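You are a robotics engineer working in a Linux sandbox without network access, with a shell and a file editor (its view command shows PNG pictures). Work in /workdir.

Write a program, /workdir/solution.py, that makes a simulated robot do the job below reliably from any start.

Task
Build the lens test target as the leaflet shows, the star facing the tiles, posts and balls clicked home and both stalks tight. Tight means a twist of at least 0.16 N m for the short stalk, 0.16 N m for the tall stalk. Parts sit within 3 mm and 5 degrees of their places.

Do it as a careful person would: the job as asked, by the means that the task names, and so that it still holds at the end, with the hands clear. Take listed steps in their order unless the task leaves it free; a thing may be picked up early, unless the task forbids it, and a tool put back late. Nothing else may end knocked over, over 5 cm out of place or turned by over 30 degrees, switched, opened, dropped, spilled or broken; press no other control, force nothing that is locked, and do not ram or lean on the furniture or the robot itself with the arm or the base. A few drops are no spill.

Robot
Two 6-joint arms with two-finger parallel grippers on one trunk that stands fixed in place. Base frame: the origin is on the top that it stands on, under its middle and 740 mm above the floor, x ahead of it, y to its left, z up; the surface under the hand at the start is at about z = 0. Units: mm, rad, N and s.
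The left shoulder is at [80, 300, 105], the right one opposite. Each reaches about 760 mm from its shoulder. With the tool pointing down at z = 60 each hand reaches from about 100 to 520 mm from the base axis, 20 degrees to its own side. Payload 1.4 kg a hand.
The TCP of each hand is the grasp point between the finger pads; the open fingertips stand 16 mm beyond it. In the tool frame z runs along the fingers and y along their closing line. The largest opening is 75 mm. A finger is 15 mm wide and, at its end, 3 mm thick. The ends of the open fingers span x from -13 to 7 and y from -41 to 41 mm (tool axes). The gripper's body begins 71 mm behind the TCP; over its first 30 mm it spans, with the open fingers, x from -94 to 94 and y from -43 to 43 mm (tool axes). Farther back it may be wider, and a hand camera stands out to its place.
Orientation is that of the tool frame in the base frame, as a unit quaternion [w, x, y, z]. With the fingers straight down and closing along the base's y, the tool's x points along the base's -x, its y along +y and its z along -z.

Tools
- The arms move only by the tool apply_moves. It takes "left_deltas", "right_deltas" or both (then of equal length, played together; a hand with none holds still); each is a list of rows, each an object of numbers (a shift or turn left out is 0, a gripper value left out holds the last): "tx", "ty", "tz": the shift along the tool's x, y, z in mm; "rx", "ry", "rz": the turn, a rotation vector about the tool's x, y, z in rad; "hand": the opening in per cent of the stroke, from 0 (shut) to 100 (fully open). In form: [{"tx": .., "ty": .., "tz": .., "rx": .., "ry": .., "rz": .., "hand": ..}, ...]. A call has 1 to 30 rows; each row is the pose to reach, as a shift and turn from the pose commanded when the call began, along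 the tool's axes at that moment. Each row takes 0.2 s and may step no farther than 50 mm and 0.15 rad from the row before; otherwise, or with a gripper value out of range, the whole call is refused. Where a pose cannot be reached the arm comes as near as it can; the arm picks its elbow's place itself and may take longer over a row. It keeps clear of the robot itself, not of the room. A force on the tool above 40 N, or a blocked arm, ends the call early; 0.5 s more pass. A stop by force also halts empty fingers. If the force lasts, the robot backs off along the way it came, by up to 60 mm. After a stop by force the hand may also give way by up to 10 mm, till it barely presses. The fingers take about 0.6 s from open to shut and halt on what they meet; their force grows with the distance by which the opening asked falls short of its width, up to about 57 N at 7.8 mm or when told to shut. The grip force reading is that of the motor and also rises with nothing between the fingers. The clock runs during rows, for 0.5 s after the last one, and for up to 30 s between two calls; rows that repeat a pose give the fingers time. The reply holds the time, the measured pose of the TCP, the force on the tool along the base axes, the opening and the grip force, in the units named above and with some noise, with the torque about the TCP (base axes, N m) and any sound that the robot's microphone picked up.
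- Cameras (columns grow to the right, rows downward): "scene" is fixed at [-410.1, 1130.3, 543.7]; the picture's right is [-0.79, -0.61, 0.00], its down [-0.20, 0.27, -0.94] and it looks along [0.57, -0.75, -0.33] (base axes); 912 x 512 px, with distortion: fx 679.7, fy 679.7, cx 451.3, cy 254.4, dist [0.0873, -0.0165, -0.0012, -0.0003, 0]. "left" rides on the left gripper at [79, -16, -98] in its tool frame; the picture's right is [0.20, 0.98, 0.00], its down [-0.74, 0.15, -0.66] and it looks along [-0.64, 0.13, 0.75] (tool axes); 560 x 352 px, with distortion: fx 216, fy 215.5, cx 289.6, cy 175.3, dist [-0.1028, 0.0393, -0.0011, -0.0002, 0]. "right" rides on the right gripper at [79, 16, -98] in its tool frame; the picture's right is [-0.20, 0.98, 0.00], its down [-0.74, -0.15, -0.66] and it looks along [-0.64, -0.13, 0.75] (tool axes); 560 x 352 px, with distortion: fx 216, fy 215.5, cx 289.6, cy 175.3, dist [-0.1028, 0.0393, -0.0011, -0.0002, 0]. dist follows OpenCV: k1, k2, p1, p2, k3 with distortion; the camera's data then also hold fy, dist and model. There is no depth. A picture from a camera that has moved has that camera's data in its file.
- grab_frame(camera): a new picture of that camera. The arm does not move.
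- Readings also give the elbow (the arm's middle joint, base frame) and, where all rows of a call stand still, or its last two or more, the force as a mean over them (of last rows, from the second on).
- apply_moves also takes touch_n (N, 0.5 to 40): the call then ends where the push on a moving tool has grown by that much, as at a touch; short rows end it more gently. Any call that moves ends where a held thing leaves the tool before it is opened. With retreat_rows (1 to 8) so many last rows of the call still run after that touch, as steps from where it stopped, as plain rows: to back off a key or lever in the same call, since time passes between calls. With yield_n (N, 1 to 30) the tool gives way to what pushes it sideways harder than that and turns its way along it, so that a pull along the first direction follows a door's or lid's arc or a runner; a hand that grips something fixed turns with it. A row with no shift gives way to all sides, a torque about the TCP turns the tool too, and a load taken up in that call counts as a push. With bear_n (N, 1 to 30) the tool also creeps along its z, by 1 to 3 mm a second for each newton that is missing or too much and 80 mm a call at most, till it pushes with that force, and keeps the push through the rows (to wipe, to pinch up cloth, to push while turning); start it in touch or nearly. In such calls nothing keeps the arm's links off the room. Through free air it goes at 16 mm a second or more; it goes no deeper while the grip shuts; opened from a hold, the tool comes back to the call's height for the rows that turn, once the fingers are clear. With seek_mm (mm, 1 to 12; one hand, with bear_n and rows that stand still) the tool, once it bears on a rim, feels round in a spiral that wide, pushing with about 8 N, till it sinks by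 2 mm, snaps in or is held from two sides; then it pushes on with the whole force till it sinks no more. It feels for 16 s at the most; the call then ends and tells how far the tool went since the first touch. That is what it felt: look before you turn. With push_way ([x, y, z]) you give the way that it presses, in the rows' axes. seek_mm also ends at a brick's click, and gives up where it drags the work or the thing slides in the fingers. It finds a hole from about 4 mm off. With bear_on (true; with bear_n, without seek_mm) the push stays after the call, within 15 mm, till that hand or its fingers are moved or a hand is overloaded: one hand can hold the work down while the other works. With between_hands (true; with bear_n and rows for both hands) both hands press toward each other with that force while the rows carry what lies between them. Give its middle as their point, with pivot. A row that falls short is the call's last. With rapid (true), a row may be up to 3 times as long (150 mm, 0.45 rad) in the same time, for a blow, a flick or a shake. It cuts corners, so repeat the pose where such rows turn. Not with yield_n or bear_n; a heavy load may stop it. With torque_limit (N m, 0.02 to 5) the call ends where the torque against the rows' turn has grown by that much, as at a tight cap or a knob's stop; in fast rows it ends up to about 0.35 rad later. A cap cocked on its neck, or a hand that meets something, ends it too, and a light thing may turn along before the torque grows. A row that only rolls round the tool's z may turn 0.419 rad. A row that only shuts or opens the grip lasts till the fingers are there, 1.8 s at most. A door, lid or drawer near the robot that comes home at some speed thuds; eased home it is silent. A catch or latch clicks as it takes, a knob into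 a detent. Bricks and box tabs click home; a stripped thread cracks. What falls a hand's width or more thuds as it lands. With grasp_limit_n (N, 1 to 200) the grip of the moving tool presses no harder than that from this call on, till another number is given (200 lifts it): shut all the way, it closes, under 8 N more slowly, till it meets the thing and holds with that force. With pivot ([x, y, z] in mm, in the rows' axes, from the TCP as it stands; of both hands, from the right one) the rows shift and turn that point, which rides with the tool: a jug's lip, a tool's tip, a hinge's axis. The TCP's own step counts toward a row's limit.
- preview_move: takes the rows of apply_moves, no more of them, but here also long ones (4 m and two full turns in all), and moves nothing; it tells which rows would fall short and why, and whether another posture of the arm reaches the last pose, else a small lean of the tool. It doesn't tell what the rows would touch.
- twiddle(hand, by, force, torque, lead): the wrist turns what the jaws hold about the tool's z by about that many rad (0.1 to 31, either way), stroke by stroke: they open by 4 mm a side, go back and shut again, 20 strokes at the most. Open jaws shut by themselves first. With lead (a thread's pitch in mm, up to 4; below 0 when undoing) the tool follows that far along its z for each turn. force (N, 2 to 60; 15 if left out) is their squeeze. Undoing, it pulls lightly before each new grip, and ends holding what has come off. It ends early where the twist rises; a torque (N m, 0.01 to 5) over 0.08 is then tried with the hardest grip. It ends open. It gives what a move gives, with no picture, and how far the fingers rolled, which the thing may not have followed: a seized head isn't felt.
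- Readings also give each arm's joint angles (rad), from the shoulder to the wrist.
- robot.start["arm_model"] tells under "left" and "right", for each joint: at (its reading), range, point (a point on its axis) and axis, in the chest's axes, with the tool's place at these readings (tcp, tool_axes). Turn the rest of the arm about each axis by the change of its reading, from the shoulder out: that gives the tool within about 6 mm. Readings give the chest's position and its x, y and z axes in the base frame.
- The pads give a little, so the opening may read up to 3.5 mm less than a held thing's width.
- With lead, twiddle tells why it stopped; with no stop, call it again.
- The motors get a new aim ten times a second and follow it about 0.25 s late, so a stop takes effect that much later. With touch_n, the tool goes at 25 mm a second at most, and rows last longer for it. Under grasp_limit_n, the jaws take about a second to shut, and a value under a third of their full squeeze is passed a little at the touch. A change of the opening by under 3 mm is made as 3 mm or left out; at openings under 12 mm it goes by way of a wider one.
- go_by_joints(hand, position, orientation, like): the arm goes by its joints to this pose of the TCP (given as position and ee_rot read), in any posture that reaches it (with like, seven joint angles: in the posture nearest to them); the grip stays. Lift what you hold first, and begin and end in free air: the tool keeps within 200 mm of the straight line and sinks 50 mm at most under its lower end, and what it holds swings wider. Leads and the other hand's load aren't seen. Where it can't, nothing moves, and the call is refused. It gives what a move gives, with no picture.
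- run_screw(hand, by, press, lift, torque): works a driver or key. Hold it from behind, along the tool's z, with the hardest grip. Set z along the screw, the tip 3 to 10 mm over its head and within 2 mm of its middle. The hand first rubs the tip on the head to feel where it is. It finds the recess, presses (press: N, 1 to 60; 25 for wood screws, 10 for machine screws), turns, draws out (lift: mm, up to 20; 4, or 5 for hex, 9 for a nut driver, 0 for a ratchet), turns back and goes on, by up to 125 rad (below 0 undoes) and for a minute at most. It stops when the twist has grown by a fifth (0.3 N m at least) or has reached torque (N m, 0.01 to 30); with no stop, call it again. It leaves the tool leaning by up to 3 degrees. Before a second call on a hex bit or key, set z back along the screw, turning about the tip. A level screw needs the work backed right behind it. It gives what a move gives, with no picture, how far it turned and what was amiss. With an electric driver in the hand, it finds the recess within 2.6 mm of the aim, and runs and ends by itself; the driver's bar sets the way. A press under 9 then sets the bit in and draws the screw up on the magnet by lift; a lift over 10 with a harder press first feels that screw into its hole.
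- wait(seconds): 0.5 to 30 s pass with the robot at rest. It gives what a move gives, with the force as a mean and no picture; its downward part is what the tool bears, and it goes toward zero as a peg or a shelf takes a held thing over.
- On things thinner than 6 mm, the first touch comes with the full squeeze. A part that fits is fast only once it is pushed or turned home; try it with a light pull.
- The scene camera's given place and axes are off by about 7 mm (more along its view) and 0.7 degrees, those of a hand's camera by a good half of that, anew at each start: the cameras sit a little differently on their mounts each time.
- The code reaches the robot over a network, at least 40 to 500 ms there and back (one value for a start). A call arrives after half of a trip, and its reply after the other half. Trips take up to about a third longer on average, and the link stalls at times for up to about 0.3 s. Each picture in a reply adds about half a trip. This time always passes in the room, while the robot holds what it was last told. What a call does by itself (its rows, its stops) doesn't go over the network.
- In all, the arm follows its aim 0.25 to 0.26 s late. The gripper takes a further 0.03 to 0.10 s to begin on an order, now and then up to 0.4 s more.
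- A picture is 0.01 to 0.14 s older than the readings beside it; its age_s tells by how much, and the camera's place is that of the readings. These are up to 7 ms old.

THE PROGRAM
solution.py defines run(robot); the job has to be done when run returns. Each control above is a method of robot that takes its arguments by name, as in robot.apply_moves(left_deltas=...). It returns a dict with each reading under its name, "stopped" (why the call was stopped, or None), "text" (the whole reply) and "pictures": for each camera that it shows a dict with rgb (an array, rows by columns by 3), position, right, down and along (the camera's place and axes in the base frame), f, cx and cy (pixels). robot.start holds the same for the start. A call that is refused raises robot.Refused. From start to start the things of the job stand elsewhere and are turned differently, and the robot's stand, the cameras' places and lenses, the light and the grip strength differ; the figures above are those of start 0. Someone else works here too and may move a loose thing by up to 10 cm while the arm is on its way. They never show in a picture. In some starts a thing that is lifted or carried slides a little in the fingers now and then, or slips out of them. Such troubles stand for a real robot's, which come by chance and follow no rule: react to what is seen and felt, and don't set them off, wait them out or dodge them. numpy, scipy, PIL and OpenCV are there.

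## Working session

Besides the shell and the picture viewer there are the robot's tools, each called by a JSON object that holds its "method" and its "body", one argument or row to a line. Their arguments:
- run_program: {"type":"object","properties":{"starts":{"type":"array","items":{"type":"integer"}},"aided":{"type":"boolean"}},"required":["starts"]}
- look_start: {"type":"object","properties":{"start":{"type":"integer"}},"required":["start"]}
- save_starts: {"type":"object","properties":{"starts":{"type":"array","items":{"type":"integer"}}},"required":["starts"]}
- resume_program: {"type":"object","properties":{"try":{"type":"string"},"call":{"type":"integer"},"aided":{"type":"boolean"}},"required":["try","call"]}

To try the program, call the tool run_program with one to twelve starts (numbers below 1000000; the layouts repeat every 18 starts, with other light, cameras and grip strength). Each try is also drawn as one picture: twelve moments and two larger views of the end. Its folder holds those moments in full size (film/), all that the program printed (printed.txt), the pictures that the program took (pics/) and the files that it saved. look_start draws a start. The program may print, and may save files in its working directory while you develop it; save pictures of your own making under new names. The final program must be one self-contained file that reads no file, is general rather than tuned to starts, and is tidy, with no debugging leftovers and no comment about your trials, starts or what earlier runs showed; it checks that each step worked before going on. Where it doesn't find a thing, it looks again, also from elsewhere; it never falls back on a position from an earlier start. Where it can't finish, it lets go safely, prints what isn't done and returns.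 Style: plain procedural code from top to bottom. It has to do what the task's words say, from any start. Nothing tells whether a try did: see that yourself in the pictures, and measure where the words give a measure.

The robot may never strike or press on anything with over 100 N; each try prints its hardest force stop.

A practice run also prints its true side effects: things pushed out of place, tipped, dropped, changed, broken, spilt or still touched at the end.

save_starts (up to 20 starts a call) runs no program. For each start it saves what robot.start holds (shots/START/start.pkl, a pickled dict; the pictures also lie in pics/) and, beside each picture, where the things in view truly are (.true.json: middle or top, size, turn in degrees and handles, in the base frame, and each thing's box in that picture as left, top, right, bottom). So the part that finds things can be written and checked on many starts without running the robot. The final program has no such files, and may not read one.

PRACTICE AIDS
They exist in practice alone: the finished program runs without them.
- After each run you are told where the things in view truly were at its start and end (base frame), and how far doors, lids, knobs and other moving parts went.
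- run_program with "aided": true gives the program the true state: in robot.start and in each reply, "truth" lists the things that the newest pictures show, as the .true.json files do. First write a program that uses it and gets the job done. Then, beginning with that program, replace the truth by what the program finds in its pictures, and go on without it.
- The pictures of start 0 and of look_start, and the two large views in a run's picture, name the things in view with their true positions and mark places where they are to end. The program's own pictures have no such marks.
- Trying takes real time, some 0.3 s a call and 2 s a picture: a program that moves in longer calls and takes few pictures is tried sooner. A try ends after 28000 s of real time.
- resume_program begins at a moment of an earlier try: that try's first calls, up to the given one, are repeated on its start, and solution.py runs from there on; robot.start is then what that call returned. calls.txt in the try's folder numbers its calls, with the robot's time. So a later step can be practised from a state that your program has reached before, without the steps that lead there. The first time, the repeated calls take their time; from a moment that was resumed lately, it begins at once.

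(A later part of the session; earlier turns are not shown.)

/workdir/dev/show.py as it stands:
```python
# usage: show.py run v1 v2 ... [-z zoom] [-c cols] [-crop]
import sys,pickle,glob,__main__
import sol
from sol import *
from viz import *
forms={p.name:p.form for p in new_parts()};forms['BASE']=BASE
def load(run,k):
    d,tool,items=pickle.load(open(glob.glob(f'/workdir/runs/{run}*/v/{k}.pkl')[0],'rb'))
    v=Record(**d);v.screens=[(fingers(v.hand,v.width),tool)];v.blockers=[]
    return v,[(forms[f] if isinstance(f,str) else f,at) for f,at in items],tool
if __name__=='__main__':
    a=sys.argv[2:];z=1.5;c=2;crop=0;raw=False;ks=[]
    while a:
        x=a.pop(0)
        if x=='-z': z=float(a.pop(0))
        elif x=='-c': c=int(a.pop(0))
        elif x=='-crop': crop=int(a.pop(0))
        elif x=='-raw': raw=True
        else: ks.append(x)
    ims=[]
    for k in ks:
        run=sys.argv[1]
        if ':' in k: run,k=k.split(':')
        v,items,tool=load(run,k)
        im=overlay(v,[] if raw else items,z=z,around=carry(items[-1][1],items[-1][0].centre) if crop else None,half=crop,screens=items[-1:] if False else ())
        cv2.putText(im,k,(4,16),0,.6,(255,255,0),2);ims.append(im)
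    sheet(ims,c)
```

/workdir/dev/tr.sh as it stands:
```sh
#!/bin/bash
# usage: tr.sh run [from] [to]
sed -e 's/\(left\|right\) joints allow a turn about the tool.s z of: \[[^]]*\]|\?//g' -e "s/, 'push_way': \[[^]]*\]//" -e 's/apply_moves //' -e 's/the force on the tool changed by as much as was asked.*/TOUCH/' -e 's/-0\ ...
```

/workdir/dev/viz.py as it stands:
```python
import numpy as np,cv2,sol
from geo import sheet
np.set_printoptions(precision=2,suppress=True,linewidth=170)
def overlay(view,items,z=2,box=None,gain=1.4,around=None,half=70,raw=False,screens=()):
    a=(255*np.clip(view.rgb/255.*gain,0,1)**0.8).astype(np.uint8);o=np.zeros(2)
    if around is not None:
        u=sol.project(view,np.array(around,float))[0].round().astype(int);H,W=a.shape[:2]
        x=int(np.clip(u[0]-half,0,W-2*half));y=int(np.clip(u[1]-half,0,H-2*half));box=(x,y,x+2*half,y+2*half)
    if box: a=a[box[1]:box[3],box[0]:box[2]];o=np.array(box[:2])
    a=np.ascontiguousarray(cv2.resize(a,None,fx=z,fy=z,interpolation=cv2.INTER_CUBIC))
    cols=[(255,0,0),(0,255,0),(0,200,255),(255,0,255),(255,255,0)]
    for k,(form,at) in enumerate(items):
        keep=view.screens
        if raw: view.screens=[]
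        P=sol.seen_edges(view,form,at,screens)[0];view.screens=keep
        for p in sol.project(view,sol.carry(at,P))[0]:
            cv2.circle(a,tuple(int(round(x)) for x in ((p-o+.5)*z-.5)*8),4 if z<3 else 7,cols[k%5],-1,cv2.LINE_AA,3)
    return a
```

```bash
cd /workdir/src; cat 40_vision.py 50_calibration.py 74_search.py
```

```text
# ---------------------------------------------------------------- fitting shapes to pictures

def make_view(picture):
    axes = np.array([picture["right"], picture["down"], picture["along"]]).T
    return Record(rgb=np.asarray(picture["rgb"], np.uint8), at=pose(picture["position"], Rotation.from_matrix(axes).as_matrix()),
                  lens=np.array([picture["f"], picture.get("fy", picture["f"]), picture["cx"], picture["cy"]], float),
                  bend=np.asarray(picture.get("dist", np.zeros(5)), float), screens=[])


def pixels(view, flat):
    """Pixels of points on the camera's plane at distance 1."""
    k1, k2, p1, p2, k3 = view.bend
    x, y = flat[..., 0], flat[..., 1]
    square = x * x + y * y
    gain = 1 + square * (k1 + square * (k2 + square * k3)) + 2 * (p1 * y + p2 * x)
    return np.stack([x * gain + p2 * square, y * gain + p1 * square], -1) * view.lens[:2] + view.lens[2:]


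def project(view, points, border=4):
    """Pixels of points, and which of them lie in the picture."""
    local = (points - view.at[:3, 3]) @ view.at[:3, :3]
    flat = np.clip(local[..., :2] / np.maximum(local[..., 2:], 1), -2, 2)
    spots = pixels(view, flat)
    size = np.array(view.rgb.shape[1::-1])
    return spots, (local[..., 2] > 15) & ((spots > border) & (spots < size - 1 - border)).all(-1)


def read_at(image, spots):
    """An image's values at any array of pixels."""
    flat = spots.reshape(-1, 2).astype(np.float32)
    padded = np.resize(flat, (len(flat) // 1024 + 1, 1024, 2)) if len(flat) else np.zeros((1, 1, 2), np.float32)
    values = cv2.remap(image, padded, None, cv2.INTER_LINEAR, borderMode=cv2.BORDER_REPLICATE)
    return values.reshape((-1,) + image.shape[2:])[:len(flat)].reshape(spots.shape[:-1] + image.shape[2:]).astype(np.float32)


def unscreened(view, points, screens, grow=1.0):
    """Which points the camera sees past the screens (pairs of shape and pose)."""
    seen = np.ones(len(points), bool)
    for form, at in screens if len(points) else ():
        back = inverse(at)
        seen &= ~screened(form, carry(back, view.at[:3, 3]), carry(back, points), grow)
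    return seen


def seen_edges(view, form, at, screens=()):
    """The edge points of a shape that a view should show, in the shape's frame."""
    eye = carry(inverse(at), view.at[:3, 3])
    points, ways, shades, contour = outline(form, eye, view.lens[0])
    keep = np.flatnonzero(project(view, carry(at, points))[1])
    if len(form.solids) > 1 and len(keep):
        keep = keep[~screened(form, eye, eye + (points[keep] - eye) * (3 if form.silhouette else 1), -0.25)]
    keep = keep[unscreened(view, carry(at, points[keep]), view.screens + list(screens))]
    return points[keep], ways[keep], shades[keep], contour[keep]


def find_edges(view, points, ways, shades, reach):
    """Searches across each expected edge. Gives the normal of the plane through the camera and the edge found,
    scaled so that it measures pixels, and a weight for how clear that edge is."""
    rot, focal = view.at[:3, :3], view.lens[0]
    local, ways = (points - view.at[:3, 3]) @ rot, ways @ rot
    flat = local[:, :2] / local[:, 2:]
    along = unit(ways[:, :2] - flat * ways[:, 2:])
    across = np.c_[-along[:, 1], along[:, 0]]
    offsets = np.arange(-reach - 1.5, reach + 1.51, 0.5)
    grid = across[:, None, None] * offsets[:, None, None] + along[:, None, None] * np.array([-1.2, 0, 1.2])[:, None]
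    profile = read_at(view.rgb, pixels(view, flat[:, None, None] + grid / focal)).mean(2)
    slope = (profile[:, 4:] + profile[:, 3:-1] - profile[:, 1:-3] - profile[:, :-4]) / 2
    strength = np.where(shades[:, None] != 0, np.maximum(slope.mean(2) * shades[:, None], 0), np.sqrt((slope ** 2).mean(2)))
    middle, offsets = strength[:, 1:-1], offsets[3:-3]
    merit = ((middle >= strength[:, :-2]) & (middle > strength[:, 2:])) * np.sqrt(middle) * np.exp(-(offsets / reach) ** 2 / 1.3)
    best, index = merit.argmax(1), np.arange(len(points))
    before, peak, after = (strength[index, best + k] for k in range(3))
    found = offsets[best] + np.clip(0.25 * (before - after) / np.minimum(before - 2 * peak + after, -1e-6), -0.5, 0.5)
    normals = np.c_[across, -(across * flat).sum(1) - found / focal] * focal / local[:, 2:]
    return normals @ rot.T, (merit.max(1) > 0) * np.clip((peak - 2.5) / 7, 0, 1)


def belief(shift, angle):
    """The information of a pose known to so many mm and degrees along the outer axes."""
    return np.diag(1 / np.r_[np.ones(3) * shift, np.ones(3) * angle * DEG] ** 2)


def carried_over(lever):
    """Turns a small step of a pose into the step at a point that lies a lever away."""
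    return np.block([[np.eye(3), np.cross(lever, np.eye(3))], [np.zeros((3, 3)), np.eye(3)]])


EDGE_NOISE = 0.7


def fit_shape(form, at, views, reaches, prior, anchor=None, screens=(), slack=0.01):
    """Moves a shape until its edges meet those in the views, searching by each of the reaches (pixels) in turn.

    The prior ties its middle to the anchor (its first pose, if none is given); slack is how far each camera may lie off.
    The result holds the pose, the information won, the number of edge points in view and the share that was met."""
    anchor = at if anchor is None else anchor
    offsets = np.zeros((len(views), 3))
    result = Record(at=at, info=np.zeros((6, 6)), count=0, support=0.0)
    for reach in reaches:
        looks = []
        for view, offset in zip(views, offsets):
            points, ways, shades, _ = seen_edges(view, form, shifted(at, offset), screens)
            if len(points) > 3:
                normals, weights = find_edges(view, carry(at, points) + offset, ways @ at[:3, :3].T, shades, reach)
                looks.append((points, normals, normals @ view.at[:3, 3], weights, offset))
        if not looks:
            return result
        if form.round_z:
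            axis = np.r_[0, 0, 0, at[:3, 2]]
            anchor = pose(anchor[:3, 3], swing(at[:3, 2], anchor[:3, 2]) @ at[:3, :3])
        for _ in range(3):
            lever = carried_over(at[:3, :3] @ form.centre)
            tie = lever.T @ prior @ lever + (1e8 * np.outer(axis, axis) if form.round_z else 0)
            pull = lever.T @ prior @ gap(anchor @ pose(form.centre), at @ pose(form.centre))
            info, met, updates = 0, [], []
            for points, normals, levels, weights, offset in looks:
                levers = points @ at[:3, :3].T
                misses = ((levers + at[:3, 3] + offset) * normals).sum(1) - levels
                slopes = np.c_[normals, np.cross(levers, normals)]
                trusted = slopes.T * weights / (1 + (2.5 * misses / reach) ** 2) ** 2 / EDGE_NOISE ** 2
                own, push = trusted @ slopes, -trusted @ misses
                give = np.linalg.inv(own[:3, :3] + np.eye(3) / slack ** 2)
                free = give @ (push[:3] - offset / slack ** 2)
                info, pull = info + own - own[:, :3] @ give @ own[:3], pull + push - own[:, :3] @ free
                met.extend(weights * np.exp(-(misses / 0.9) ** 2))
                updates.append((offset, free, give @ own[:3]))
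            step = np.linalg.solve(info + tie, pull)
            at = nudge(at, step)
            for offset, free, coupling in updates:
                offset += free - coupling @ step
        result = Record(at=at, info=info, count=len(met), support=np.mean(met))
    return result


def fits(form, starts, views, reaches, prior, anchor=None, screens=()):
    """The best supported of the fits from several first poses."""
    results = [fit_shape(form, at, views, reaches, prior, anchor, screens) for at in starts]
    return max(results, key=lambda result: result.support)


# ---------------------------------------------------------------- calibrating the arms

def camera_pose(arm, joints, play):
    return true_tool(arm, joints, play) @ arm.mount


ARM_NOISE = np.linalg.inv(belief(0.4, 0.1))


def calibrate(arm):
    """Finds the faults of an arm's readings that best explain its sightings of the base."""
    for _ in range(3):
        info, pull = np.diag(FAULT_SPREAD ** -2.0), -arm.fault / FAULT_SPREAD ** 2
        for sight in arm.sightings:
            camera = camera_pose(arm, sight.joints, sight.play)
            miss = gap(sight.base, camera @ sight.seen)
            lever = carried_over(sight.base[:3, 3] - camera[:3, 3])
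            trust = np.linalg.inv(sight.noise + lever @ ARM_NOISE @ lever.T)
            trust = trust / (1 + miss @ trust @ miss / 40)
            slopes = fault_slopes(arm, sight.joints, sight.play, sight.base[:3, 3])
            info, pull = info + slopes.T @ trust @ slopes, pull + slopes.T @ trust @ miss
        arm.doubt = np.linalg.inv(info)
        arm.fault = arm.fault + arm.doubt @ pull


# ---------------------------------------------------------------- finding the parts

CELL = 3.0
LEVELS = (7, 20, 45, 75, 100)


def floor_at(world, points):
    """The height of the table, the mat or the plate under points."""
    def over(form, at):
        local = carry(inverse(at), points)[..., :2]
        return ((local > form.low[:2]) & (local < form.high[:2])).all(-1)

    return np.where(over(BASE, world.base), BASE_TOP, MAT_TOP * over(MAT, world.mat))


def known_things(world, without=None):
    """What may hide a part: pairs of shape and pose."""
    return [(BASE, world.base), (HOLDERS, world.mat), (LEAFLET, world.mat)] + loose_things(world, without)


def likeness(tint, colour):
    """From 0 to 1: how like a colour, and how unlike the bare mat and table, the tints are."""
    def near(name):
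        mean, spread = np.array(COLOURS[name], np.float32)
        return np.exp(-((((tint - mean) / spread) ** 2).sum(-1) / 5) ** 2)

    return near(colour) * (1 - np.maximum(near("mat"), near("table")))


def tint_map(world, views, low, high, screens):
    """The median tints that the views show, past the screens, at points on some levels over the floor."""
    grid = level_grid(CELL, low, high)
    grid[..., 2] = floor_at(world, grid)
    images, levels = [tints(view, world.arms[view.hand].white, screens) for view in views], []
    for height in LEVELS:
        rows = []
        for strip in np.array_split(grid + height * EZ, 4):
            stack = np.sort([tints_at(view, image, strip) for view, image in zip(views, images)], 0)
            count = np.isfinite(stack).sum(0, keepdims=True)
            middle = sum(np.take_along_axis(stack, index, 0)[0] for index in ((count - 1) // 2, count // 2)) / 2
            rows.append(np.where(count[0] > 1, middle, 0))
        levels.append(np.concatenate(rows))
    return Record(points=grid, tints=levels)


def resting(form, rest):
    """The tilted shape with its middle over the origin and its lowest point on z = 0."""
    lowest = min(carry(rest, piece.corners)[:, 2].min() - piece.bevel for piece in form.solids)
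    return shifted(rest, -np.r_[carry(rest, form.centre)[:2], lowest])


def candidates(chart, part, count=3):
    """The poses in which the part's sections best match the map, for each way that it can lie."""
    form, found = part.form, []
    colours = sorted({piece.colour for piece in form.solids} - {None})
    fields = {colour: [likeness(tint, colour) for tint in chart.tints] for colour in colours}
    patch = level_grid(CELL / 2, [-form.radius - 12] * 2, [form.radius + 12] * 2).reshape(-1, 3)
    for rest in (resting(form, rest) for rest in part.rests):
        local = carry(inverse(rest), np.concatenate([patch + height * EZ for height in LEVELS]))
        away, sections = distances(form, local, 20).reshape(len(LEVELS), -1), []
        for colour in colours:
            own = distances(shape([piece for piece in form.solids if piece.colour == colour]), local, 20).reshape(away.shape)
            inside, around = own < 1, (away > 6) & (own < 14)
            values = (inside / (inside.sum() + 1) - 0.6 * around / (around.sum() + 1)) / len(colours)
            sections += [(field, patch[row != 0], row[row != 0]) for field, row in zip(fields[colour], values) if row.any()]
        yaws = np.arange(0, 2 * np.pi, 7 / form.radius) if tilt(rest) > 0.1 or not form.round_z else [0]
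        best, best_yaw = np.zeros((2,) + chart.points.shape[:2])
        for yaw in yaws:
            score = sum(swept(*section, yaw, CELL) for section in sections)
            best, best_yaw = np.maximum(score, best), np.where(score > best, yaw, best_yaw)
        for _ in range(count):
            cell = np.unravel_index(best.argmax(), best.shape)
            found.append((best[cell], pose(chart.points[cell], turn(best_yaw[cell] * EZ)) @ rest))
            best[np.linalg.norm(chart.points - chart.points[cell], axis=-1) < 20] = 0
    top = max(score for score, _ in found)
    return [at for score, at in found if score > max(0.08, 0.5 * top)]


def read_print(view, at, screens):
    """The pose of the chart, slid and turned in its plane, in which its print best matches a view."""
    face, step = at @ FACE, 1.25
    grid = level_grid(step, (-130, -110), (130, 110))
    spots, seen = project(view, carry(face, grid))
    seen &= unscreened(view, carry(face, grid.reshape(-1, 3)), view.screens + screens).reshape(seen.shape)
    light = np.log(read_at(view.rgb, spots).mean(2) + 10)
    field = np.clip(light - cv2.blur(light, (9, 9)), -0.4, 0.4) * seen
    patch = level_grid(step / 2, (-70, -47), (70, 47))
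    ink = np.zeros(patch.shape[:2], np.float32)
    cv2.fillPoly(ink, [np.round((corners[:, 1::-1] + (47, 70)) * 32 / step).astype(np.int32) for corners in INK], 1, shift=4)
    values, yaws = (cv2.blur(ink, (18, 18)) - ink).ravel(), np.arange(-36, 37, 1.5) * DEG
    scores = np.array([swept(field, patch.reshape(-1, 3), values, yaw, step) for yaw in yaws])
    best, row, column = np.unravel_index(scores.argmax(), scores.shape)
    return face @ pose(grid[row, column], turn(yaws[best] * EZ)) @ inverse(FACE)


def fit_print(views, at, screens):
    """Fits the chart, near this pose, in the views that face its print; None if there is no such view."""
    views = [view for view in views if len(seen_edges(view, CHART, at, screens)[0]) > 280]
    starts = [read_print(view, at, screens) for view in views]
    return fits(CHART, starts, views, (4, 3, 2, 2), belief(3, 2), None, screens) if views else None


def glitters(form, at, views, screens):
    """Whether the brightness on a ball departs from smooth shading, as on a mirror; None if too little of it shows."""
    flat = np.vstack([ring(radius, 0, count=3 * radius) for radius in range(2, 15, 2)])
    cap, centre = flat + np.sqrt(19 ** 2 - (flat ** 2).sum(1, keepdims=True)) * EZ, carry(at, BALL_MIDDLE * EZ)
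    misses = []
    for view in views:
        points = centre + cap @ swing(EZ, view.at[:3, 3] - centre).T
        spots, seen = project(view, points)
        seen &= unscreened(view, points, view.screens + screens + [(shape(form.solids[1:]), at)], 2)
        if seen.mean() > 0.5:
            light, terms = np.log(read_at(view.rgb, spots[seen]) + 3).mean(1), np.c_[cap, np.ones(len(cap))][seen]
            misses.append(np.median(np.abs(light - terms @ np.linalg.lstsq(terms, light, rcond=None)[0])))
    return bool(np.median(misses) > 0.065) if misses else None


def colour_match(form, at, views, screens):
    """From 0 to 1: how well the views show the colours of the shape's solids, and show them nowhere round it."""
    matches, spills = [], [0.0]
    painted = [piece for piece in form.solids if piece.colour]
    if painted[0].ball and glitters(form, at, views, screens) is (painted[0].colour != "mirror"):
        return 0.0
    for piece in painted:
        middle = piece.corners.mean(0)
        inner = middle + 6 * np.vstack([np.eye(3), -np.eye(3)]) if piece.ball else middle + 0.6 * (piece.corners - middle)
        others = [(shape([other]), at) for other in painted if other.colour != piece.colour]
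        points, values = carry(at, inner), []
        for view in views:
            values.extend(likeness(tints_at(view, view.tint, points[unscreened(view, points, screens + others)]), piece.colour))
        matches.append((np.nansum(values) + 0.5) / (np.isfinite(values).sum() + 1))
    for view in views:
        points, ways, _, contour = seen_edges(view, form, at, screens)
        points, ways = carry(at, points[contour]), ways[contour] @ at[:3, :3].T
        beyond = points + np.cross(ways, view.at[:3, 3] - points) * 3.5 / view.lens[0]
        tint = tints_at(view, view.tint, beyond[unscreened(view, beyond, screens + [(form, at)], 0)])
        spills.extend(np.max([likeness(tint, piece.colour) for piece in painted], 0))
    return np.mean(matches) * (1 - np.nanmean(spills)) ** 2


def best_views(world, views, form, at, screens, count):
    """The views that show a shape largest."""
    sizes = [len(seen_edges(view, form, at, screens)[0]) / np.linalg.norm(view.at[:3, 3] - carry(at, form.centre)) ** 2
             for view in views]
    chosen = [views[index] for index in np.argsort(sizes)[::-1][:count] if sizes[index] > 0.2 * max(sizes)]
    for view in chosen:
        if not hasattr(view, "tint"):
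            view.tint = tints(view, world.arms[view.hand].white)
    return chosen


def rivals(world, part, at):
    """The poses that are easily mistaken for this one."""
    form, middle = part.form, carry(at, part.form.centre)
    if part.kind not in ("tile", "ball"):
        length = at[:3, np.argmax(form.high - form.low)]
        turned = [at @ spin(EZ, angle * DEG) for angle in (45, 90, 135)] if part.kind == "post" else []
        return turned + [shifted(at, length * slide) for slide in (-15, -7, 7, 15) if abs(length[2]) < 0.7]
    spot = pose([*middle[:2], floor_at(world, middle)])
    yaws = (0, 30, 60, 90, 120, 150) if part.kind == "tile" else range(0, 360, 40)
    return [spot @ spin(EZ, yaw * DEG) @ resting(form, rest) for rest in part.rests
            for yaw in (yaws if tilt(rest) > 0.1 else yaws[:1 if form.round_z else 3])]


def appraise(world, part, starts, views, prior=belief((6, 6, 4), (5, 5, 15)), slack=1.2, rounds=3):
    """Fits a part from several first poses, then from the rivals of the best.
    Gives the result whose edges and colours agree best, with that score."""
    screens, best = known_things(world, part), Record(score=0.0, support=0.0)
    for _ in range(rounds):
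        before = best.score
        for at in starts:
            near = best_views(world, views, part.form, at, screens, 5)
            result = fit_shape(part.form, at, near, (7, 5, 3, 2), prior, None, screens, slack)
            if result.support > best.score and room(carry(result.at, part.form.centre)[None], np.zeros(1), screens) > 0:
                result.colour = colour_match(part.form, result.at, near, screens)
                result.score = result.support * (0.2 + 0.8 * result.colour) * result.count / (result.count + 20)
                best = result if result.score > best.score else best
        if best.score < before + 0.03 or best.score > 0.7:
            return best
        starts = rivals(world, part, best.at)
    return best
```

```bash
cd /workdir/src; cat 55_clearance.py 60_motion.py 70_survey.py
```

```text
# ---------------------------------------------------------------- keeping clear

def finger_spheres():
    spheres = []
    for z in (14, 8, 1, -6, -13, -22, -32, -43, -54, -65):
        back, outer = 0.884 * z - 19.8, np.interp(z, (-54, -12, 15), (25.2, 7.5, 2.7))
        for x in np.linspace(6, back, 2 + int(-back / 14)):
            spheres += [(x, y, z, np.interp(z, (-50, 0), (3.5, 1))) for y in (0, outer)]
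    return np.array(spheres)


FINGER_SPHERES = finger_spheres()
BODY_SPHERES = np.array([(x, y, z, 11) for x in (-1, -22, -44, -66, -85) for y in (-36, -18, 0, 18, 36) for z in (-75,)]
                        + [(x, y, -90, 14) for x in (-14, -76) for y in (-32, 0, 32)]
                        + [(-44, 0, z, 36) for z in (-110, -140, -170)]
                        + [(x, 0, z, 15) for x, z in ((0, -130), (22, -125), (44, -118), (62, -112))], float)
PEDESTAL = shape([drum([(0, 45), (135, 45)]), solid(np.vstack([oblong(0, 0, z, 84, 214) for z in (0, 8)] + [ring(45, 75, count=8)]), spacing=500)])
POLE = shape([drum([(0, 52), (75, 52)]), solid(np.vstack([ring(30, 70, count=8), ring(30, 900, (-120, 0), 8)]), spacing=500)])


def hand_spheres(hand, width, load=None):
    """Rows of centre and radius that cover the gripper and its load (a shape and its pose), in the tool frame."""
    finger = FINGER_SPHERES + [0, width / 2, 0, 0]
    spheres = [finger, finger * [1, -1, 1, 1], BODY_SPHERES, [(84, -16 * SIDE[hand], -105, 24)]]
    return np.vstack(spheres + ([] if load is None else [part_spheres(*load)]))


def part_spheres(form, at):
    cells = np.unique(np.floor(form.point / 9 + 0.01), axis=0, return_index=True)[1]
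    spheres = np.vstack([np.c_[form.point, form.bevel][cells]] + [np.r_[s.corners[0], s.bevel] for s in form.solids if s.ball])
    return np.c_[carry(at, spheres[:, :3]), spheres[:, 3]]


LINK_RADII = np.array([44, 44, 50, 46, 40, 36, 36, 36, 40, 36, 38])
# The robot halts an arm that comes about this near to the other one.
BERTH = 35.0


def link_centres(hand, joints):
    """The centres of spheres that cover the upper arm, the cranked forearm and the motor that stands out from the wrist."""
    _, points, axes = arm_chain(hand, joints)
    shoulder, elbow, knuckle, wrist = (points[..., index:index + 1, :] for index in range(1, 5))
    crank, shares = np.cross(unit(knuckle - elbow), axes[..., 2:3, :]), np.linspace(0.05, 1, 6)[:, None]
    return np.concatenate([shoulder + (elbow - shoulder) * [[0.5], [0.75], [1]],
                           elbow + (knuckle - elbow) * shares + 58 * crank * (1 - shares),
                           wrist + (knuckle - wrist) * [[0.5], [0]] + axes[..., 4:5, :] * [[35], [58]]], -2)


def distances(form, points, far):
    """How far points in a shape's frame lie outside it, up to far."""
    result = np.full(len(points), float(far))
    near = np.flatnonzero(((points > form.low - far) & (points < form.high + far)).all(1))
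    for piece in form.solids if len(near) else ():
        close = near[((points[near] > piece.low - far) & (points[near] < piece.high + far)).all(1)]
        if piece.ball:
            outside = np.linalg.norm(points[close] - piece.corners[0], axis=1) - piece.bevel
        else:
            outside = (points[close] @ piece.planes[:, :3].T + piece.planes[:, 3]).max(1)
        result[close] = np.minimum(result[close], outside)
    return result


def room(centres, radii, obstacles, enough=25):
    """The least gap between each set of spheres and the obstacles (pairs of shape and pose), up to enough."""
    flat, far = centres.reshape(-1, 3), enough + radii.max()
    least = np.full(len(flat), float(far))
    middle = (flat.min(0) + flat.max(0)) / 2
    spread = np.linalg.norm(flat.max(0) - middle)
    for form, at in obstacles:
        if np.linalg.norm(carry(at, form.centre) - middle) < spread + form.radius + far:
            least = np.minimum(least, distances(form, carry(inverse(at), flat), far))
    return np.minimum((least.reshape(centres.shape[:-1]) - radii).min(-1), enough)


def arm_room(arm, joints, spheres, obstacles, enough=25):
    """The least gap that the arm and the spheres on its tool keep from the obstacles and from the upper arm."""
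    tool, points, _ = arm_chain(arm.name, joints)
    upper = unit(points[..., 2:3, :] - points[..., 1:2, :])
    away = carry(tool, spheres[:, :3]) - points[..., 1:2, :]
    away -= upper * np.clip((away * upper).sum(-1, keepdims=True), 0, 264)
    own = (np.linalg.norm(away, axis=-1) - spheres[:, 3] - 45).min(-1)
    hand = room(carry(true_tool(arm, joints), spheres[:, :3]), spheres[:, 3], obstacles, enough)
    return np.minimum(np.minimum(own, hand), room(link_centres(arm.name, joints), LINK_RADII, obstacles, enough))


def tool_now(arm):
    return true_tool(arm, arm.joints, arm.play)


def held_pose(arm):
    return tool_now(arm) @ arm.grasp


def arm_shapes(arm, berth=0):
    """An arm as pairs of shape and pose: its links, then its gripper. All but the fingers is grown by the berth."""
    wrist = np.array([(-44, 0, -165, 44), (-44, 0, -115, 46), (0, 0, -128, 18), (35, 0, -122, 20), (84, -16 * SIDE[arm.name], -105, 30)])
    links = [globe(centre, radius + berth) for centre, radius in zip(link_centres(arm.name, arm.joints), LINK_RADII)]
    gripper = fingers(arm.name, arm.width).solids + [globe(sphere[:3], sphere[3] + berth) for sphere in wrist]
    return [(shape(links), np.eye(4)), (shape(gripper), tool_now(arm))]


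def loose_things(world, without=None):
    return [(part.form, part.at) for part in world.parts if part.at is not None and part is not without]


def obstacles_for(world, arm, without=None):
    other = world.arms[OTHER[arm.name]]
    load = [(other.load.form, held_pose(other))] if other.load and other.load is not without else []
    return world.floors + world.fixtures + loose_things(world, without) + load + arm_shapes(other)


# ---------------------------------------------------------------- moving

ROW_KEYS = ("tx", "ty", "tz", "rx", "ry", "rz")
STROKE = 75.0
PLAY = 0.002
LONGEST_LEAD = 75.0
# How far each joint's motor and its link give way, in rad for each N m.
MOTOR_GIVE = 1 / np.array([200, 380, 500, 12, 14, 12])
LINK_GIVE = np.array([0.08, 0.08, 0.09, 0.35, 0.6, 0.3]) * DEG
# Joints of the right arm (the left mirrors them) that keep it out of the way, and that hold its hand high over its side.
PARKED = np.array([-1.2, -0.6, 2.0, 1.2, 0.0, 0.0])
RAISED = np.array([0.1, -0.5, 1.8, 1.2, 0.0, 0.0])


def mirrored(hand, joints):
    return joints * np.array([-SIDE[hand], 1, 1, 1, -SIDE[hand], -SIDE[hand]])


def take_up_play(arm, first_joint):
    arm.play = float(np.clip(arm.play + (first_joint - arm.joints[0]) / PLAY, -1, 1))


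def note(world, reply):
    """Keeps the readings of a reply."""
    for arm in world.arms.values():
        joints = read_joints(arm.name, reply)
        take_up_play(arm, joints[0])
        arm.joints, arm.width, arm.force = joints, reply[arm.name + "_width"], np.array(reply[arm.name + "_force"])
    world.snaps += "snap" in reply.get("text", "")
    return reply


def send(world, arm, path, opening=None, start=None, **options):
    """One call that takes the arm through rows of joints. They count from its readings, unless a start is given."""
    local = inverse(arm_chain(arm.name, arm.joints if start is None else start)[0]) @ arm_chain(arm.name, np.asarray(path))[0]
    rows = [dict(zip(ROW_KEYS, step.tolist())) for step in gap(local, np.eye(4))]
    if opening is not None:
        rows = [dict(row, hand=float(np.clip(100 * opening / STROKE, 0, 100))) for row in rows]
    reply = note(world, world.robot.apply_moves(**{arm.name + "_deltas": rows}, **options))
    arm.aim = arm.joints if reply["stopped"] else path[-1]
    for one in world.arms.values():
        if one.load and one.width < one.held_width / 2:
            part, one.load = one.load, None
            part.at, part.last = None, tool_now(one)[:3, 3]
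            raise Failed(f"the {part.name} slipped out of the fingers")
    return reply


def glide(world, arm, goal, pace=14, opening=None, **options):
    """Takes the tool straight to a true pose."""
    start = tool_now(arm)
    step = gap(goal, start)
    count = int(max(np.linalg.norm(step[:3]) / pace, np.linalg.norm(step[3:]) / 0.08)) + 1
    tools = nudge(start, np.linspace(0, 1, count + 1)[1:, None] * step)
    swivel = joints_for(arm, goal, arm.play)[0][0] - arm.joints[0]
    joints, margin = joints_for(arm, tools, np.clip(arm.play + 4 * swivel / PLAY, -1, 1))
    if margin.min() < -0.02 or count > 30:
        raise Failed(f"the {arm.name} arm does not reach there")
    return send(world, arm, joints, opening, **options)


def settle(world, arm, goal, within):
    """Corrects the soft arm until the tool lies so near to a true pose, or till something is in its way."""
    for _ in range(5):
        miss = gap(goal, tool_now(arm))
        trace("  settle", miss[:3], miss[3:] / DEG)  # dev
        if np.linalg.norm(miss * [1, 1, 0.5, 40, 40, 40]) < within or np.linalg.norm(arm.force) > 13:
            return
        glide(world, arm, nudge(tool_now(arm), 0.65 * miss))


def set_fingers(world, arm, opening):
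    """Opens or shuts the fingers, and leaves the arm's aim as it is."""
    return send(world, arm, [arm.aim], opening, start=arm.aim)


def drive(world, arm, joints, count):
    """In touch with something: takes the arm's aim to these joints, wherever the tool itself stays."""
    return send(world, arm, np.linspace(arm.aim, joints, count + 1)[1:], start=arm.aim)


def retrace(world, arm, rows, **options):
    """In touch with something: takes the arm's aim along rows of joints, from the nearest one on."""
    return send(world, arm, rows[np.abs(rows - arm.aim).sum(1).argmin():], start=arm.aim, **options)


def drive_to(world, arm, tool, pace=4):
    """In touch with something: aims the tool at a true pose."""
    joints = joints_for(arm, tool, arm.play)[0]
    step = gap(*arm_chain(arm.name, np.array([joints, arm.aim]))[0])
    return drive(world, arm, joints, min(30, int(max(np.linalg.norm(step[:3]) / pace, np.linalg.norm(step[3:]) / 0.05)) + 1))


def press(world, arm, tool, point, forces):
    """Presses straight down on a point from a tool pose with each of the forces, till something snaps.
    The soft joints are aimed beyond that pose by as much as they give way, so that the tool keeps it."""
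    home, snaps = joints_for(arm, tool, arm.play)[0], world.snaps
    held, points, axes = arm_chain(arm.name, home)
    torques, trim = (np.cross(point - points, -EZ) * axes).sum(1) / 1000, np.zeros(6)
    for force in forces:
        wanted = home + force * torques * LINK_GIVE
        aim = wanted + force * torques * MOTOR_GIVE + trim
        if np.linalg.norm(gap(arm_chain(arm.name, aim)[0], held)[:3]) > LONGEST_LEAD:
            break
        reply = drive(world, arm, aim, 4)
        trim[3:] += (wanted - arm.joints)[3:]
        trace("  press", force, arm.force, "joints off", (arm.joints - wanted) * 1000, "trim", trim[3:] * 1000, "lead", np.linalg.norm(gap(arm_chain(arm.name, aim)[0], held)[:3]))  # dev
        if world.snaps > snaps or reply["stopped"] or np.linalg.norm(arm.force) > 34:
            break


def spaced(arm, curve, pace):
    """Rows along a dense curve of joints that start and end gently; pace is the longest step in mm."""
    tools = arm_chain(arm.name, curve)[0]
    steps = gap(tools[1:], tools[:-1])
    effort = np.max([np.linalg.norm(steps[:, :3], axis=1) / pace, np.linalg.norm(steps[:, 3:], axis=1) / 0.135,
                     np.abs(np.diff(curve, axis=0)).max(1) / 0.2], 0)
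    done = np.r_[0, np.cumsum(effort + 1e-9)]
    count = int(np.ceil(done[-1])) + (2 if done[-1] > 1 else 0)
    strides = np.minimum(1, 0.45 * np.minimum(np.arange(count) + 1, count - np.arange(count)))
    while strides.sum() < done[-1] and count > 1:
        strides = np.insert(strides, count // 2, 1)
    marks = np.cumsum(strides) / strides.sum() * done[-1]
    return np.stack([np.interp(marks, done, column) for column in curve.T], -1)


def follow(world, arm, curve, opening=None, pace=42):
    """Follows a curve of joints through free air."""
    marks = spaced(arm, curve, pace)
    for piece in np.array_split(marks, 1 + (len(marks) - 1) // 22):
        rows = spaced(arm, np.vstack([arm.joints, piece]), pace)
        reply = send(world, arm, rows, opening)
        miss = gap(arm_chain(arm.name, rows[-1])[0], arm_chain(arm.name, arm.joints)[0])
        if reply["stopped"] or np.linalg.norm(miss[:3]) > 20 or np.linalg.norm(miss[3:]) > 0.15:
            arm.balks += 1
            raise NoWay(f"the {arm.name} arm was held up ({reply['stopped'] or 'it fell short'})")


def bezier(corners, count):
    share = np.linspace(0, 1, count)[:, None]
    return np.hstack([(1 - share) ** 3, 3 * share * (1 - share) ** 2, 3 * share ** 2 * (1 - share), share ** 3]) @ corners


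def within_range(joints):
    return np.clip(joints, JOINT_LOW + 0.05, JOINT_HIGH - 0.05)


def displaced(arm, joints, shift):
    return within_range(arm_solve(arm.name, shifted(arm_chain(arm.name, joints)[0], shift))[0])


def way_out(arm, joints, spheres, obstacles):
    """The direction, from straight up to straight back, in which the hand best gets clear."""
    back = -arm_chain(arm.name, joints)[0][:3, 2]
    ways = unit(np.array([EZ, EZ + back, back]))
    rows = displaced(arm, joints, ways[:, None] * np.array([10, 20, 35, 55])[:, None])
    return ways[np.argmax(arm_room(arm, rows, spheres, obstacles, 16).sum(1) - [0, 0.5, 1])]


def route(world, arm, start, goal, spheres, obstacles):
    """A curve of joints that keeps well clear, but for its ends, or None.
    The best of some arches is bent further at random for as long as it comes too near to something."""
    hazards = (obstacles, arm_shapes(world.arms[OTHER[arm.name]], BERTH))
    first, last = (np.array([arm_room(arm, joints[None], spheres, things) for things in hazards]) for joints in (start, goal))
    leave, arrive = (way_out(arm, joints, spheres, obstacles) for joints in (start, goal))
    arches = [(0, 0, 0.33), (50, 50, 0.2), (90, 90, 0), (160, 160, 0.1), (160, 40, 0), (40, 160, 0), (160, 160, 0), (260, 260, 0)]
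    best = Record(cost=np.inf)
    for attempt in range(100):
        if attempt < len(arches):
            rise, fall, share = arches[attempt]
            middle = np.array([displaced(arm, start + share * (goal - start), rise * leave),
                               displaced(arm, goal + share * (start - goal), fall * arrive)])
        else:
            middle = within_range(best.middle + world.dice.normal(size=(2, 6)) * [1, 1, 1, 1.6, 1.6, 2] * world.dice.uniform(0.02, 0.3))
        curve = bezier(np.vstack([start, middle, goal]), 200)
        rows = spaced(arm, curve, 10)
        ways = np.cumsum(np.linalg.norm(np.diff(arm_chain(arm.name, np.vstack([start, rows]))[0][:, :3, 3], axis=0), axis=1))
        wanted = np.minimum(16, np.minimum(first + 0.15 * ways, last + 0.15 * (ways[-1] - ways)) - 1.5)
        gaps = np.array([arm_room(arm, rows, spheres, things) for things in hazards])
        lacks = np.maximum(wanted - gaps, 0)
        clear = lacks.max() < 6 and (gaps > np.minimum(first, last).clip(None, 5) - 2).all() and np.abs(curve[:, 4]).max() < 1.4
        cost = (lacks ** 2).sum() + 100 * (not clear) + ways[-1] / 100
        if cost < best.cost:
            best = Record(cost=cost, middle=middle, curve=curve if clear else None)
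        if clear and not lacks.any():
            return curve
    return best.curve


def get_clear(world, arm, spheres, obstacles):
    """Draws the empty hand out from among things, till these spheres on its tool have room."""
    way = way_out(arm, arm.joints, hand_spheres(arm.name, arm.width), obstacles)
    rows = displaced(arm, arm.joints, way * np.arange(0, 121, 10)[:, None])
    count = arm_room(arm, rows, spheres, obstacles, 8).argmax()
    if count:
        trace("get clear", count)  # dev
        follow(world, arm, np.vstack([arm.joints, rows[1:count + 1]]))


def travel(world, arm, goal, opening=None):
    """Takes an arm, with what it holds, to these joints round all known things.
    It goes by way of higher poses if need be, or if it was held up the last time."""
    obstacles = obstacles_for(world, arm)
    spheres = hand_spheres(arm.name, opening or arm.width, arm.load and (arm.load.form, arm.grasp))
    if arm.load is None:
        get_clear(world, arm, spheres, obstacles)
    ends = [displaced(arm, joints, 70 * way_out(arm, joints, spheres, obstacles)) for joints in (arm.joints, goal)]
    for stops in (2 * [[], ends, [mirrored(arm.name, RAISED)]])[arm.balks % 3:][:3]:
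        curves = []
        for start, end in itertools.pairwise([arm.joints, *stops, goal]):
            curves.append(route(world, arm, start, end, spheres, obstacles))
            if curves[-1] is None:
                break
        else:
            trace("travel", arm.name, len(stops)) if stops else None  # dev
            for curve in curves:
                follow(world, arm, curve, opening, 34 if arm.load else 42)
            arm.balks = 0
            return
    raise NoWay(f"there is no clear way for the {arm.name} arm")


# ---------------------------------------------------------------- looking round

# Joints of the right arm (the left mirrors them) from which its camera sees all of its side of the table.
LOOKOUTS = np.array([[0.7, -0.6, 2.0, 1.3, 0.4, -0.6], [0.2, 0.2, 1.5, 1.3, 0.6, -1.6], [-0.1, 0.0, 1.6, 1.3, 0.3, -1.8],
                     [-0.6, -0.7, 2.1, 1.4, 0.5, -1.9], [-0.4, 0.1, 1.4, 1.0, -0.5, -1.9], [-1.0, 0.3, 1.3, 1.4, 0.5, -1.9],
                     [-1.7, 0.2, 1.6, 1.4, 0.9, -1.6], [-0.7, -0.7, 2.1, 1.3, -0.5, 0.9], [1.6, 0.0, 1.8, 1.4, -0.8, 1.9],
                     [0.0, -0.4, 2.2, 1.1, -0.8, 1.9]])
UNSEEN = shape([block((-300, 900), (-900, 900), (0, 145), spacing=5000),
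                solid([(x + 0.28 * z, y, z) for x in (435, 900) for y in (-900, 900) for z in (0, 330)], spacing=5000)])


def aim_view(arm, view):
    """Sets a hand camera's view where the arm's calibration puts it."""
    tool = true_tool(arm, view.joints, view.play)
    view.at = tool @ arm.mount
    view.screens = [(fingers(arm.name, view.width), tool)] + view.blockers


def snap(world, arm):
    view = make_view(world.robot.grab_frame(camera=arm.name)["pictures"][arm.name])
    view.hand, view.joints, view.play, view.width = arm.name, arm.joints, arm.play, arm.width
    view.blockers = arm_shapes(arm)[:1] + arm_shapes(world.arms[OTHER[arm.name]]) + world.trunk
    aim_view(arm, view)
    return view


def is_parked(arm):
    return np.abs(arm.joints - mirrored(arm.name, PARKED)).max() < 0.1


def park(world, arm):
    """Takes an arm out of the way. If it is hemmed in, the other arm goes first."""
    other = world.arms[OTHER[arm.name]]
    try:
        if not is_parked(arm):
            travel(world, arm, mirrored(arm.name, PARKED))
    except NoWay:
        for one in (other, arm):
            travel(world, one, mirrored(one.name, PARKED))


def tour(world, arm, stray=0.0):
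    """Pictures from the lookouts of one arm, or from poses that stray so far from them."""
    park(world, world.arms[OTHER[arm.name]])
    views, obstacles = [], obstacles_for(world, arm)
    for number, joints in enumerate(LOOKOUTS):
        joints = within_range(mirrored(arm.name, joints) + world.dice.uniform(-stray, stray, 6)) if stray else mirrored(arm.name, joints)
        if not stray or arm_room(arm, joints[None], hand_spheres(arm.name, 35), obstacles)[0] > 20:
            with contextlib.suppress(NoWay):
                travel(world, arm, joints, 35 if number % 3 == 0 else 13)
                views.append(snap(world, arm))
    return views


def viewpoints(world, arm, target, near, far):
    """Joints, picked at random, from which the camera sees a point past all known things; and the camera's poses."""
    ways = unit(world.dice.normal(size=(1500, 3)) + 0.5 * EZ)
    ways[:, 2] = np.abs(ways[:, 2])
    rot = swing(EZ, -ways) @ turn(world.dice.uniform(-np.pi, np.pi, (len(ways), 1)) * EZ) @ turn(-18 * DEG * EX)
    cameras = pose(target + ways * world.dice.uniform(near, far, (len(ways), 1)), rot)
    joints, margin = joints_for(arm, cameras @ inverse(arm.mount))
    keep, obstacles = np.flatnonzero(margin > 0.12)[:200], obstacles_for(world, arm)
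    hazards = obstacles + arm_shapes(world.arms[OTHER[arm.name]], BERTH - 12)
    keep = keep[arm_room(arm, joints[keep], hand_spheres(arm.name, 13), hazards, 30) > 28] if len(keep) else keep
    lines = target + ways[keep, None] * np.linspace(45, near, 16)[:, None]
    keep = keep[room(lines, np.zeros(16), obstacles) > 2] if len(keep) else keep
    return joints[keep], cameras[keep]


def look_round(world, target):
    """Pictures of a place from several sides, taken with the fingers well above whatever may lie there."""
    views, ways = [], np.zeros((1, 3))
    for arm in sorted(world.arms.values(), key=lambda arm: np.linalg.norm(arm_foot(arm.name) - target)):
        if len(views) > 3:
            break
        park(world, world.arms[OTHER[arm.name]])
        joints, cameras = viewpoints(world, arm, target, 220, 420)
        sights = unit(cameras[:, :3, 3] - target)
        merits = (arm_chain(arm.name, joints)[0][:, 2, 3] > 130) * (sights[:, 2] > 0.55) / np.linalg.norm(cameras[:, :3, 3] - target, axis=1)
        for _ in range(min(4 - len(views) // 2, np.count_nonzero(merits))):
            index = (merits * cdist(sights, ways).min(1)).argmax()
            ways = np.vstack([ways, sights[index]])
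            with contextlib.suppress(NoWay):
                travel(world, arm, joints[index], 13)
                views.append(snap(world, arm))
    return views


def new_world(robot):
    trunk = [(POLE, np.eye(4))] + [(PEDESTAL, pose(arm_foot(hand))) for hand in SIDE]
    arms = {hand: Record(name=hand, fault=np.zeros(len(FAULT_SPREAD)), mount=camera_mount(hand), sightings=[], load=None,
                         grasp=None, joints=read_joints(hand, robot.start), aim=None, play=0.0, balks=0) for hand in SIDE}
    world = Record(robot=robot, arms=arms, trunk=trunk, fixtures=trunk, floors=[(UNSEEN, np.eye(4))],
                   parts=new_parts(), snaps=0, astray=False, dice=np.random.default_rng(1))
    note(world, robot.start)
    return world


def rise(world):
    """Leans both arms back, which lifts the hands straight off whatever they stand over."""
    for arm in world.arms.values():
        lean = np.clip(arm.joints[1] + 0.6, 0, 0.4) * np.eye(6)[1]
        follow(world, arm, np.linspace(arm.joints, arm.joints - lean, 20))
```

```bash
cd /workdir/dev; export OMP_NUM_THREADS=1; W=190 ./tr.sh 032_start38 805 915 | cut -c1-190 | head -170; python3 show.py 032_start38 181 185 193 201 205 210 -c 2 -z 1.5
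```

```text
805   settle [1.5 0.2 -2.3] [0.3 -0.3 0.4]
806   settle [0.4 1.0 0.8] [-0.1 -0.5 -0.4]
808   press 4 [-2.4 -2.2 10.2] joints off [6.6 -4.3 -7.3 5.4 -1.3 0.6] trim [-5.4 1.3 -0.6] lead 5.67
809   press 8 [-2.0 -1.7 14.1] joints off [4.9 -5.2 -7.5 5.0 0.4 0.2] trim [-10.4 0.9 -0.8] lead 10.11
810    > {} F [-1.4 -1.0 19.8] w 12.40 heard: snap
810   press 12 [-1.4 -1.0 19.8] joints off [7.8 -8.3 -1.7 -1.2 -4.0 -0.6] trim [-9.2 4.9 -0.2] lead 14.61
811 == saved grey ball
811 PLAN grey ball right 1.01 direct [-4.1 -0.2 26.8] [0.9 0 -0.3]
813 spot grey ball 0.49 0.90 [0.1 -0.6 -0.2 -0.1 0.1 0.2] <v177>
814   settle [1.1 0.9 -0.3] [-0.1 0 -0.1]
815    > {'touch_n': 12} F [1.3 0.3 1.1] w 53.60 
815   settle [1.3 1.0 -1.1] [-0.1 0.1 -0.1]
816   settle [-0.3 0.3 0.8] [0.1 -0.1 -0.4]
819 in hand 0.81 59 [-0.9 -0.4 0.1 0.1 0.2 -1.0] free 0.85 [-1.2 -0.3 0.9 -0.6 1.1 -2.0] <v178>
823 base 0.75 135 [-0.8 -0.5 -0.6 0 0 0.1] <v179>
823 base 0.72 532 [-0.2 -0.6 -0.5 -0.1 -0.1 -0.1] <v180>
823 in hand 0.89 91 [-0.8 0.3 0 0.8 1.7 0] free 0.89 [-1.0 0.4 0 1.0 2.2 0] <v181>
823 witness <v182>
824   creep [0.3 -0.8 -1.3 0 -0.2 0.1]
825   creep [0.8 0.6 -2.0 -0.1 0.1 0.2]
826   creep [-0.4 0.5 -3.4 0 0.2 0.2]
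827   creep [0 -0.2 -10.4 0 0.2 0.1]
828 over [3.1 -0.2 7.3 0.6 -1.8 -0.5] F [-7.2 -0.3 7.7] -> 11.10
828 over [3.1 -0.2 7.3 0.6 -1.8 -0.5] F [-7.2 -0.3 7.7] -> 11.10
831 base 0.78 94 [1.1 -2.7 -0.8 0 0.1 0.3] <v183>
831 base 0.73 520 [-0.2 -0.6 -0.3 -0.2 0 -0.2] <v184>
831 in hand 0.73 68 [-2.8 -0.3 0.4 -0.4 6.8 0] free 0.85 [0.4 -5.4 0.8 -11.8 -0.6 -0.3] <v185>
831 SLID
831 witness <v186>
832   creep [-0.8 0.2 -2.7 0.3 0.2 0.1]
833   creep [0.8 0.3 -1.7 0.1 -0.1 0.1]
834   creep [0.8 0.7 -1.9 0.2 -0.2 0.2]
835   creep [0.5 0.6 -10.9 0.3 -0.3 0.2]
836 over [4.7 2.9 9.9 1.2 -1.9 0] F [1.0 1.3 4.6] -> 11.82
836 over [4.7 2.9 9.9 1.2 -1.9 0] F [1.0 1.3 4.6] -> 11.82
839 base 0.75 104 [0.0 -1.0 -0.4 0.1 0 0.2] <v187>
839 base 0.73 513 [-0.2 -0.4 -0.2 -0.2 0 -0.1] <v188>
839 in hand 0.64 97 [-0.5 -0.2 -0.1 -0.4 0.5 0] free 0.63 [-0.5 -0.3 -0.1 -0.5 0.6 0] <v189>
839 witness <v190>
840   creep [0.1 -0.4 -1.8 0.2 -0.3 -0.1]
841   creep [0.3 -0.3 -2.3 0 -0.2 -0.2]
842   creep [0.6 -0.3 -1.9 0 0 -0.2]
843   creep [0.7 -0.2 -10.6 0 -0.1 -0.2]
844 over [5.3 2.5 9.4 1.1 -1.9 -0.1] F [-1.3 -1.1 5.7] -> 12.16
844 over [5.4 1.9 9.4 1.1 -1.9 -0.2] F [-1.3 -1.1 5.7] -> 12.16
847 base 0.74 107 [-0.1 0.3 -0.9 0 -0.1 0.2] <v191>
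847 base 0.75 536 [-0.7 -0.7 -0.1 -0.2 0.1 -0.2] <v192>
847 in hand 0.63 96 [-0.1 -0.1 -0.1 -0.1 -0.2 0] free 0.74 [5.1 3.8 0.8 8.4 -12.7 -1.3] <v193>
847 SLID
847 witness <v194>
848   creep [0.9 -0.3 -3.7 -0.2 -0.1 0]
849   creep [1.5 0.4 -1.1 0.1 -0.2 0.1]
850   creep [0.6 -0.2 -2.4 0 -0.2 0.1]
851   creep [-0.9 -0.1 -10.9 -0.1 0.2 0.2]
852 over [6.9 2.8 9.0 1.1 -2.2 -0.3] F [-0.4 -0.4 6.4] -> 11.77
852 over [7.4 3.4 9.0 1.1 -2.2 -0.9] F [-0.4 -0.4 6.4] -> 11.77
855 base 0.61 252 [-0.4 -0.4 0 -0.1 0 -0.1] <v195>
855 base 0.74 547 [-0.5 -0.8 -0.2 -0.2 0 -0.1] <v196>
855 in hand 0.66 97 [0.9 0.1 0 0.2 -1.3 0] free 0.65 [-0.1 0.3 0 0.6 0.3 0] <v197>
855 witness <v198>
856   creep [0.4 -0.2 -3.3 0.3 0.1 -0.1]
857   creep [0.0 0.5 -2.0 0.3 -0.4 0]
858   creep [-0.1 0.4 -0.5 0.2 -0.2 0]
859   creep [0.6 -0.1 -10.4 0.2 -0.2 -0.1]
860 over [2.6 -0.1 8.6 0.4 -1.2 -0.1] F [-6.0 0.1 10.6] -> 13.72
860 over [1.5 -0.2 8.6 0.4 -1.2 0.2] F [-6.0 0.1 10.6] -> 13.72
863 base 0.71 283 [-1.1 -0.1 0.2 -0.1 0.2 -0.2] <v199>
863 base 0.73 555 [-0.5 -0.6 -0.3 -0.2 0 -0.1] <v200>
863 in hand 0.61 99 [0.7 0 0.1 -0.1 -1.7 0] free 0.66 [4.8 1.0 0.5 2.4 -10.3 -0.2] <v201>
863 SLID
863 witness <v202>
864   creep [0.2 -0.2 -3.7 -0.2 0.4 0.1]
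865   creep [0.9 2.1 -1.2 0 0 0.3]
866   creep [0.5 0.5 -1.0 0.1 -0.3 0]
867   creep [0.5 0.4 -11.5 0.1 -0.3 0]
868 over [0.0 0 2.0 -0.1 0.2 0] F [-0.1 0.2 5.8] -> 3.87
869 over [0.2 -0.8 1.3 -0.2 -0.3 0.2] F [-2.4 -0.2 9.6] -> 5.14
870   press 5 [-1.1 0.4 10.0] joints off [-2.2 -6.3 2.0 -7.4 4.2 9.3] trim [7.4 -4.2 -9.3] lead 18.03
871   press 10 [-1.7 1.0 14.2] joints off [-2.1 -4.8 -3.2 -1.1 0.5 2.1] trim [8.5 -4.7 -11.3] lead 37.39
872 over [0.2 -0.8 0.6 0 -0.4 -0.1] F [-2.0 0.4 4.8] -> 2.02
876 base 0.70 492 [-0.2 -0.4 -0.5 -0.1 -0.1 -0.1] <v203>
876 base 0.64 287 [-0.2 0.3 0.2 -0.2 0.1 -0.1] <v204>
876 seated grey ball 0.28 133 free 0.39 <v205>
877 get clear 2
888 base 0.76 557 [0.2 0.7 0 0.1 0 -0.1] <v206>
888 base 0.72 297 [0.7 0.2 0.5 0 0 -0.2] <v207>
888 base 0.82 260 [0.2 0.3 0.2 0.1 0 -0.2] <v208>
888 base 0.76 342 [-0.7 1.1 0.2 0.1 0.1 0] <v209>
888 seated grey ball 0.19 283 free 0.29 <v210>
898 base 0.65 306 [0.3 1.1 -0.2 0.3 0.1 0.1] <v211>
898 base 0.79 473 [-0.1 0.2 -0.3 -0.1 0.1 0.1] <v212>
898 base 0.78 529 [-0.1 0.5 0.3 0.2 0 -0.1] <v213>
898 base 0.72 232 [0.6 0.3 0.4 0.1 0 -0.1] <v214>
898 seated grey ball 0.18 266 free 0.27 <v215>
898 TROUBLE grey ball the grey ball does not sit in its place
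898 == saved grey ball
906 FIND grey ball 0 4 False
```

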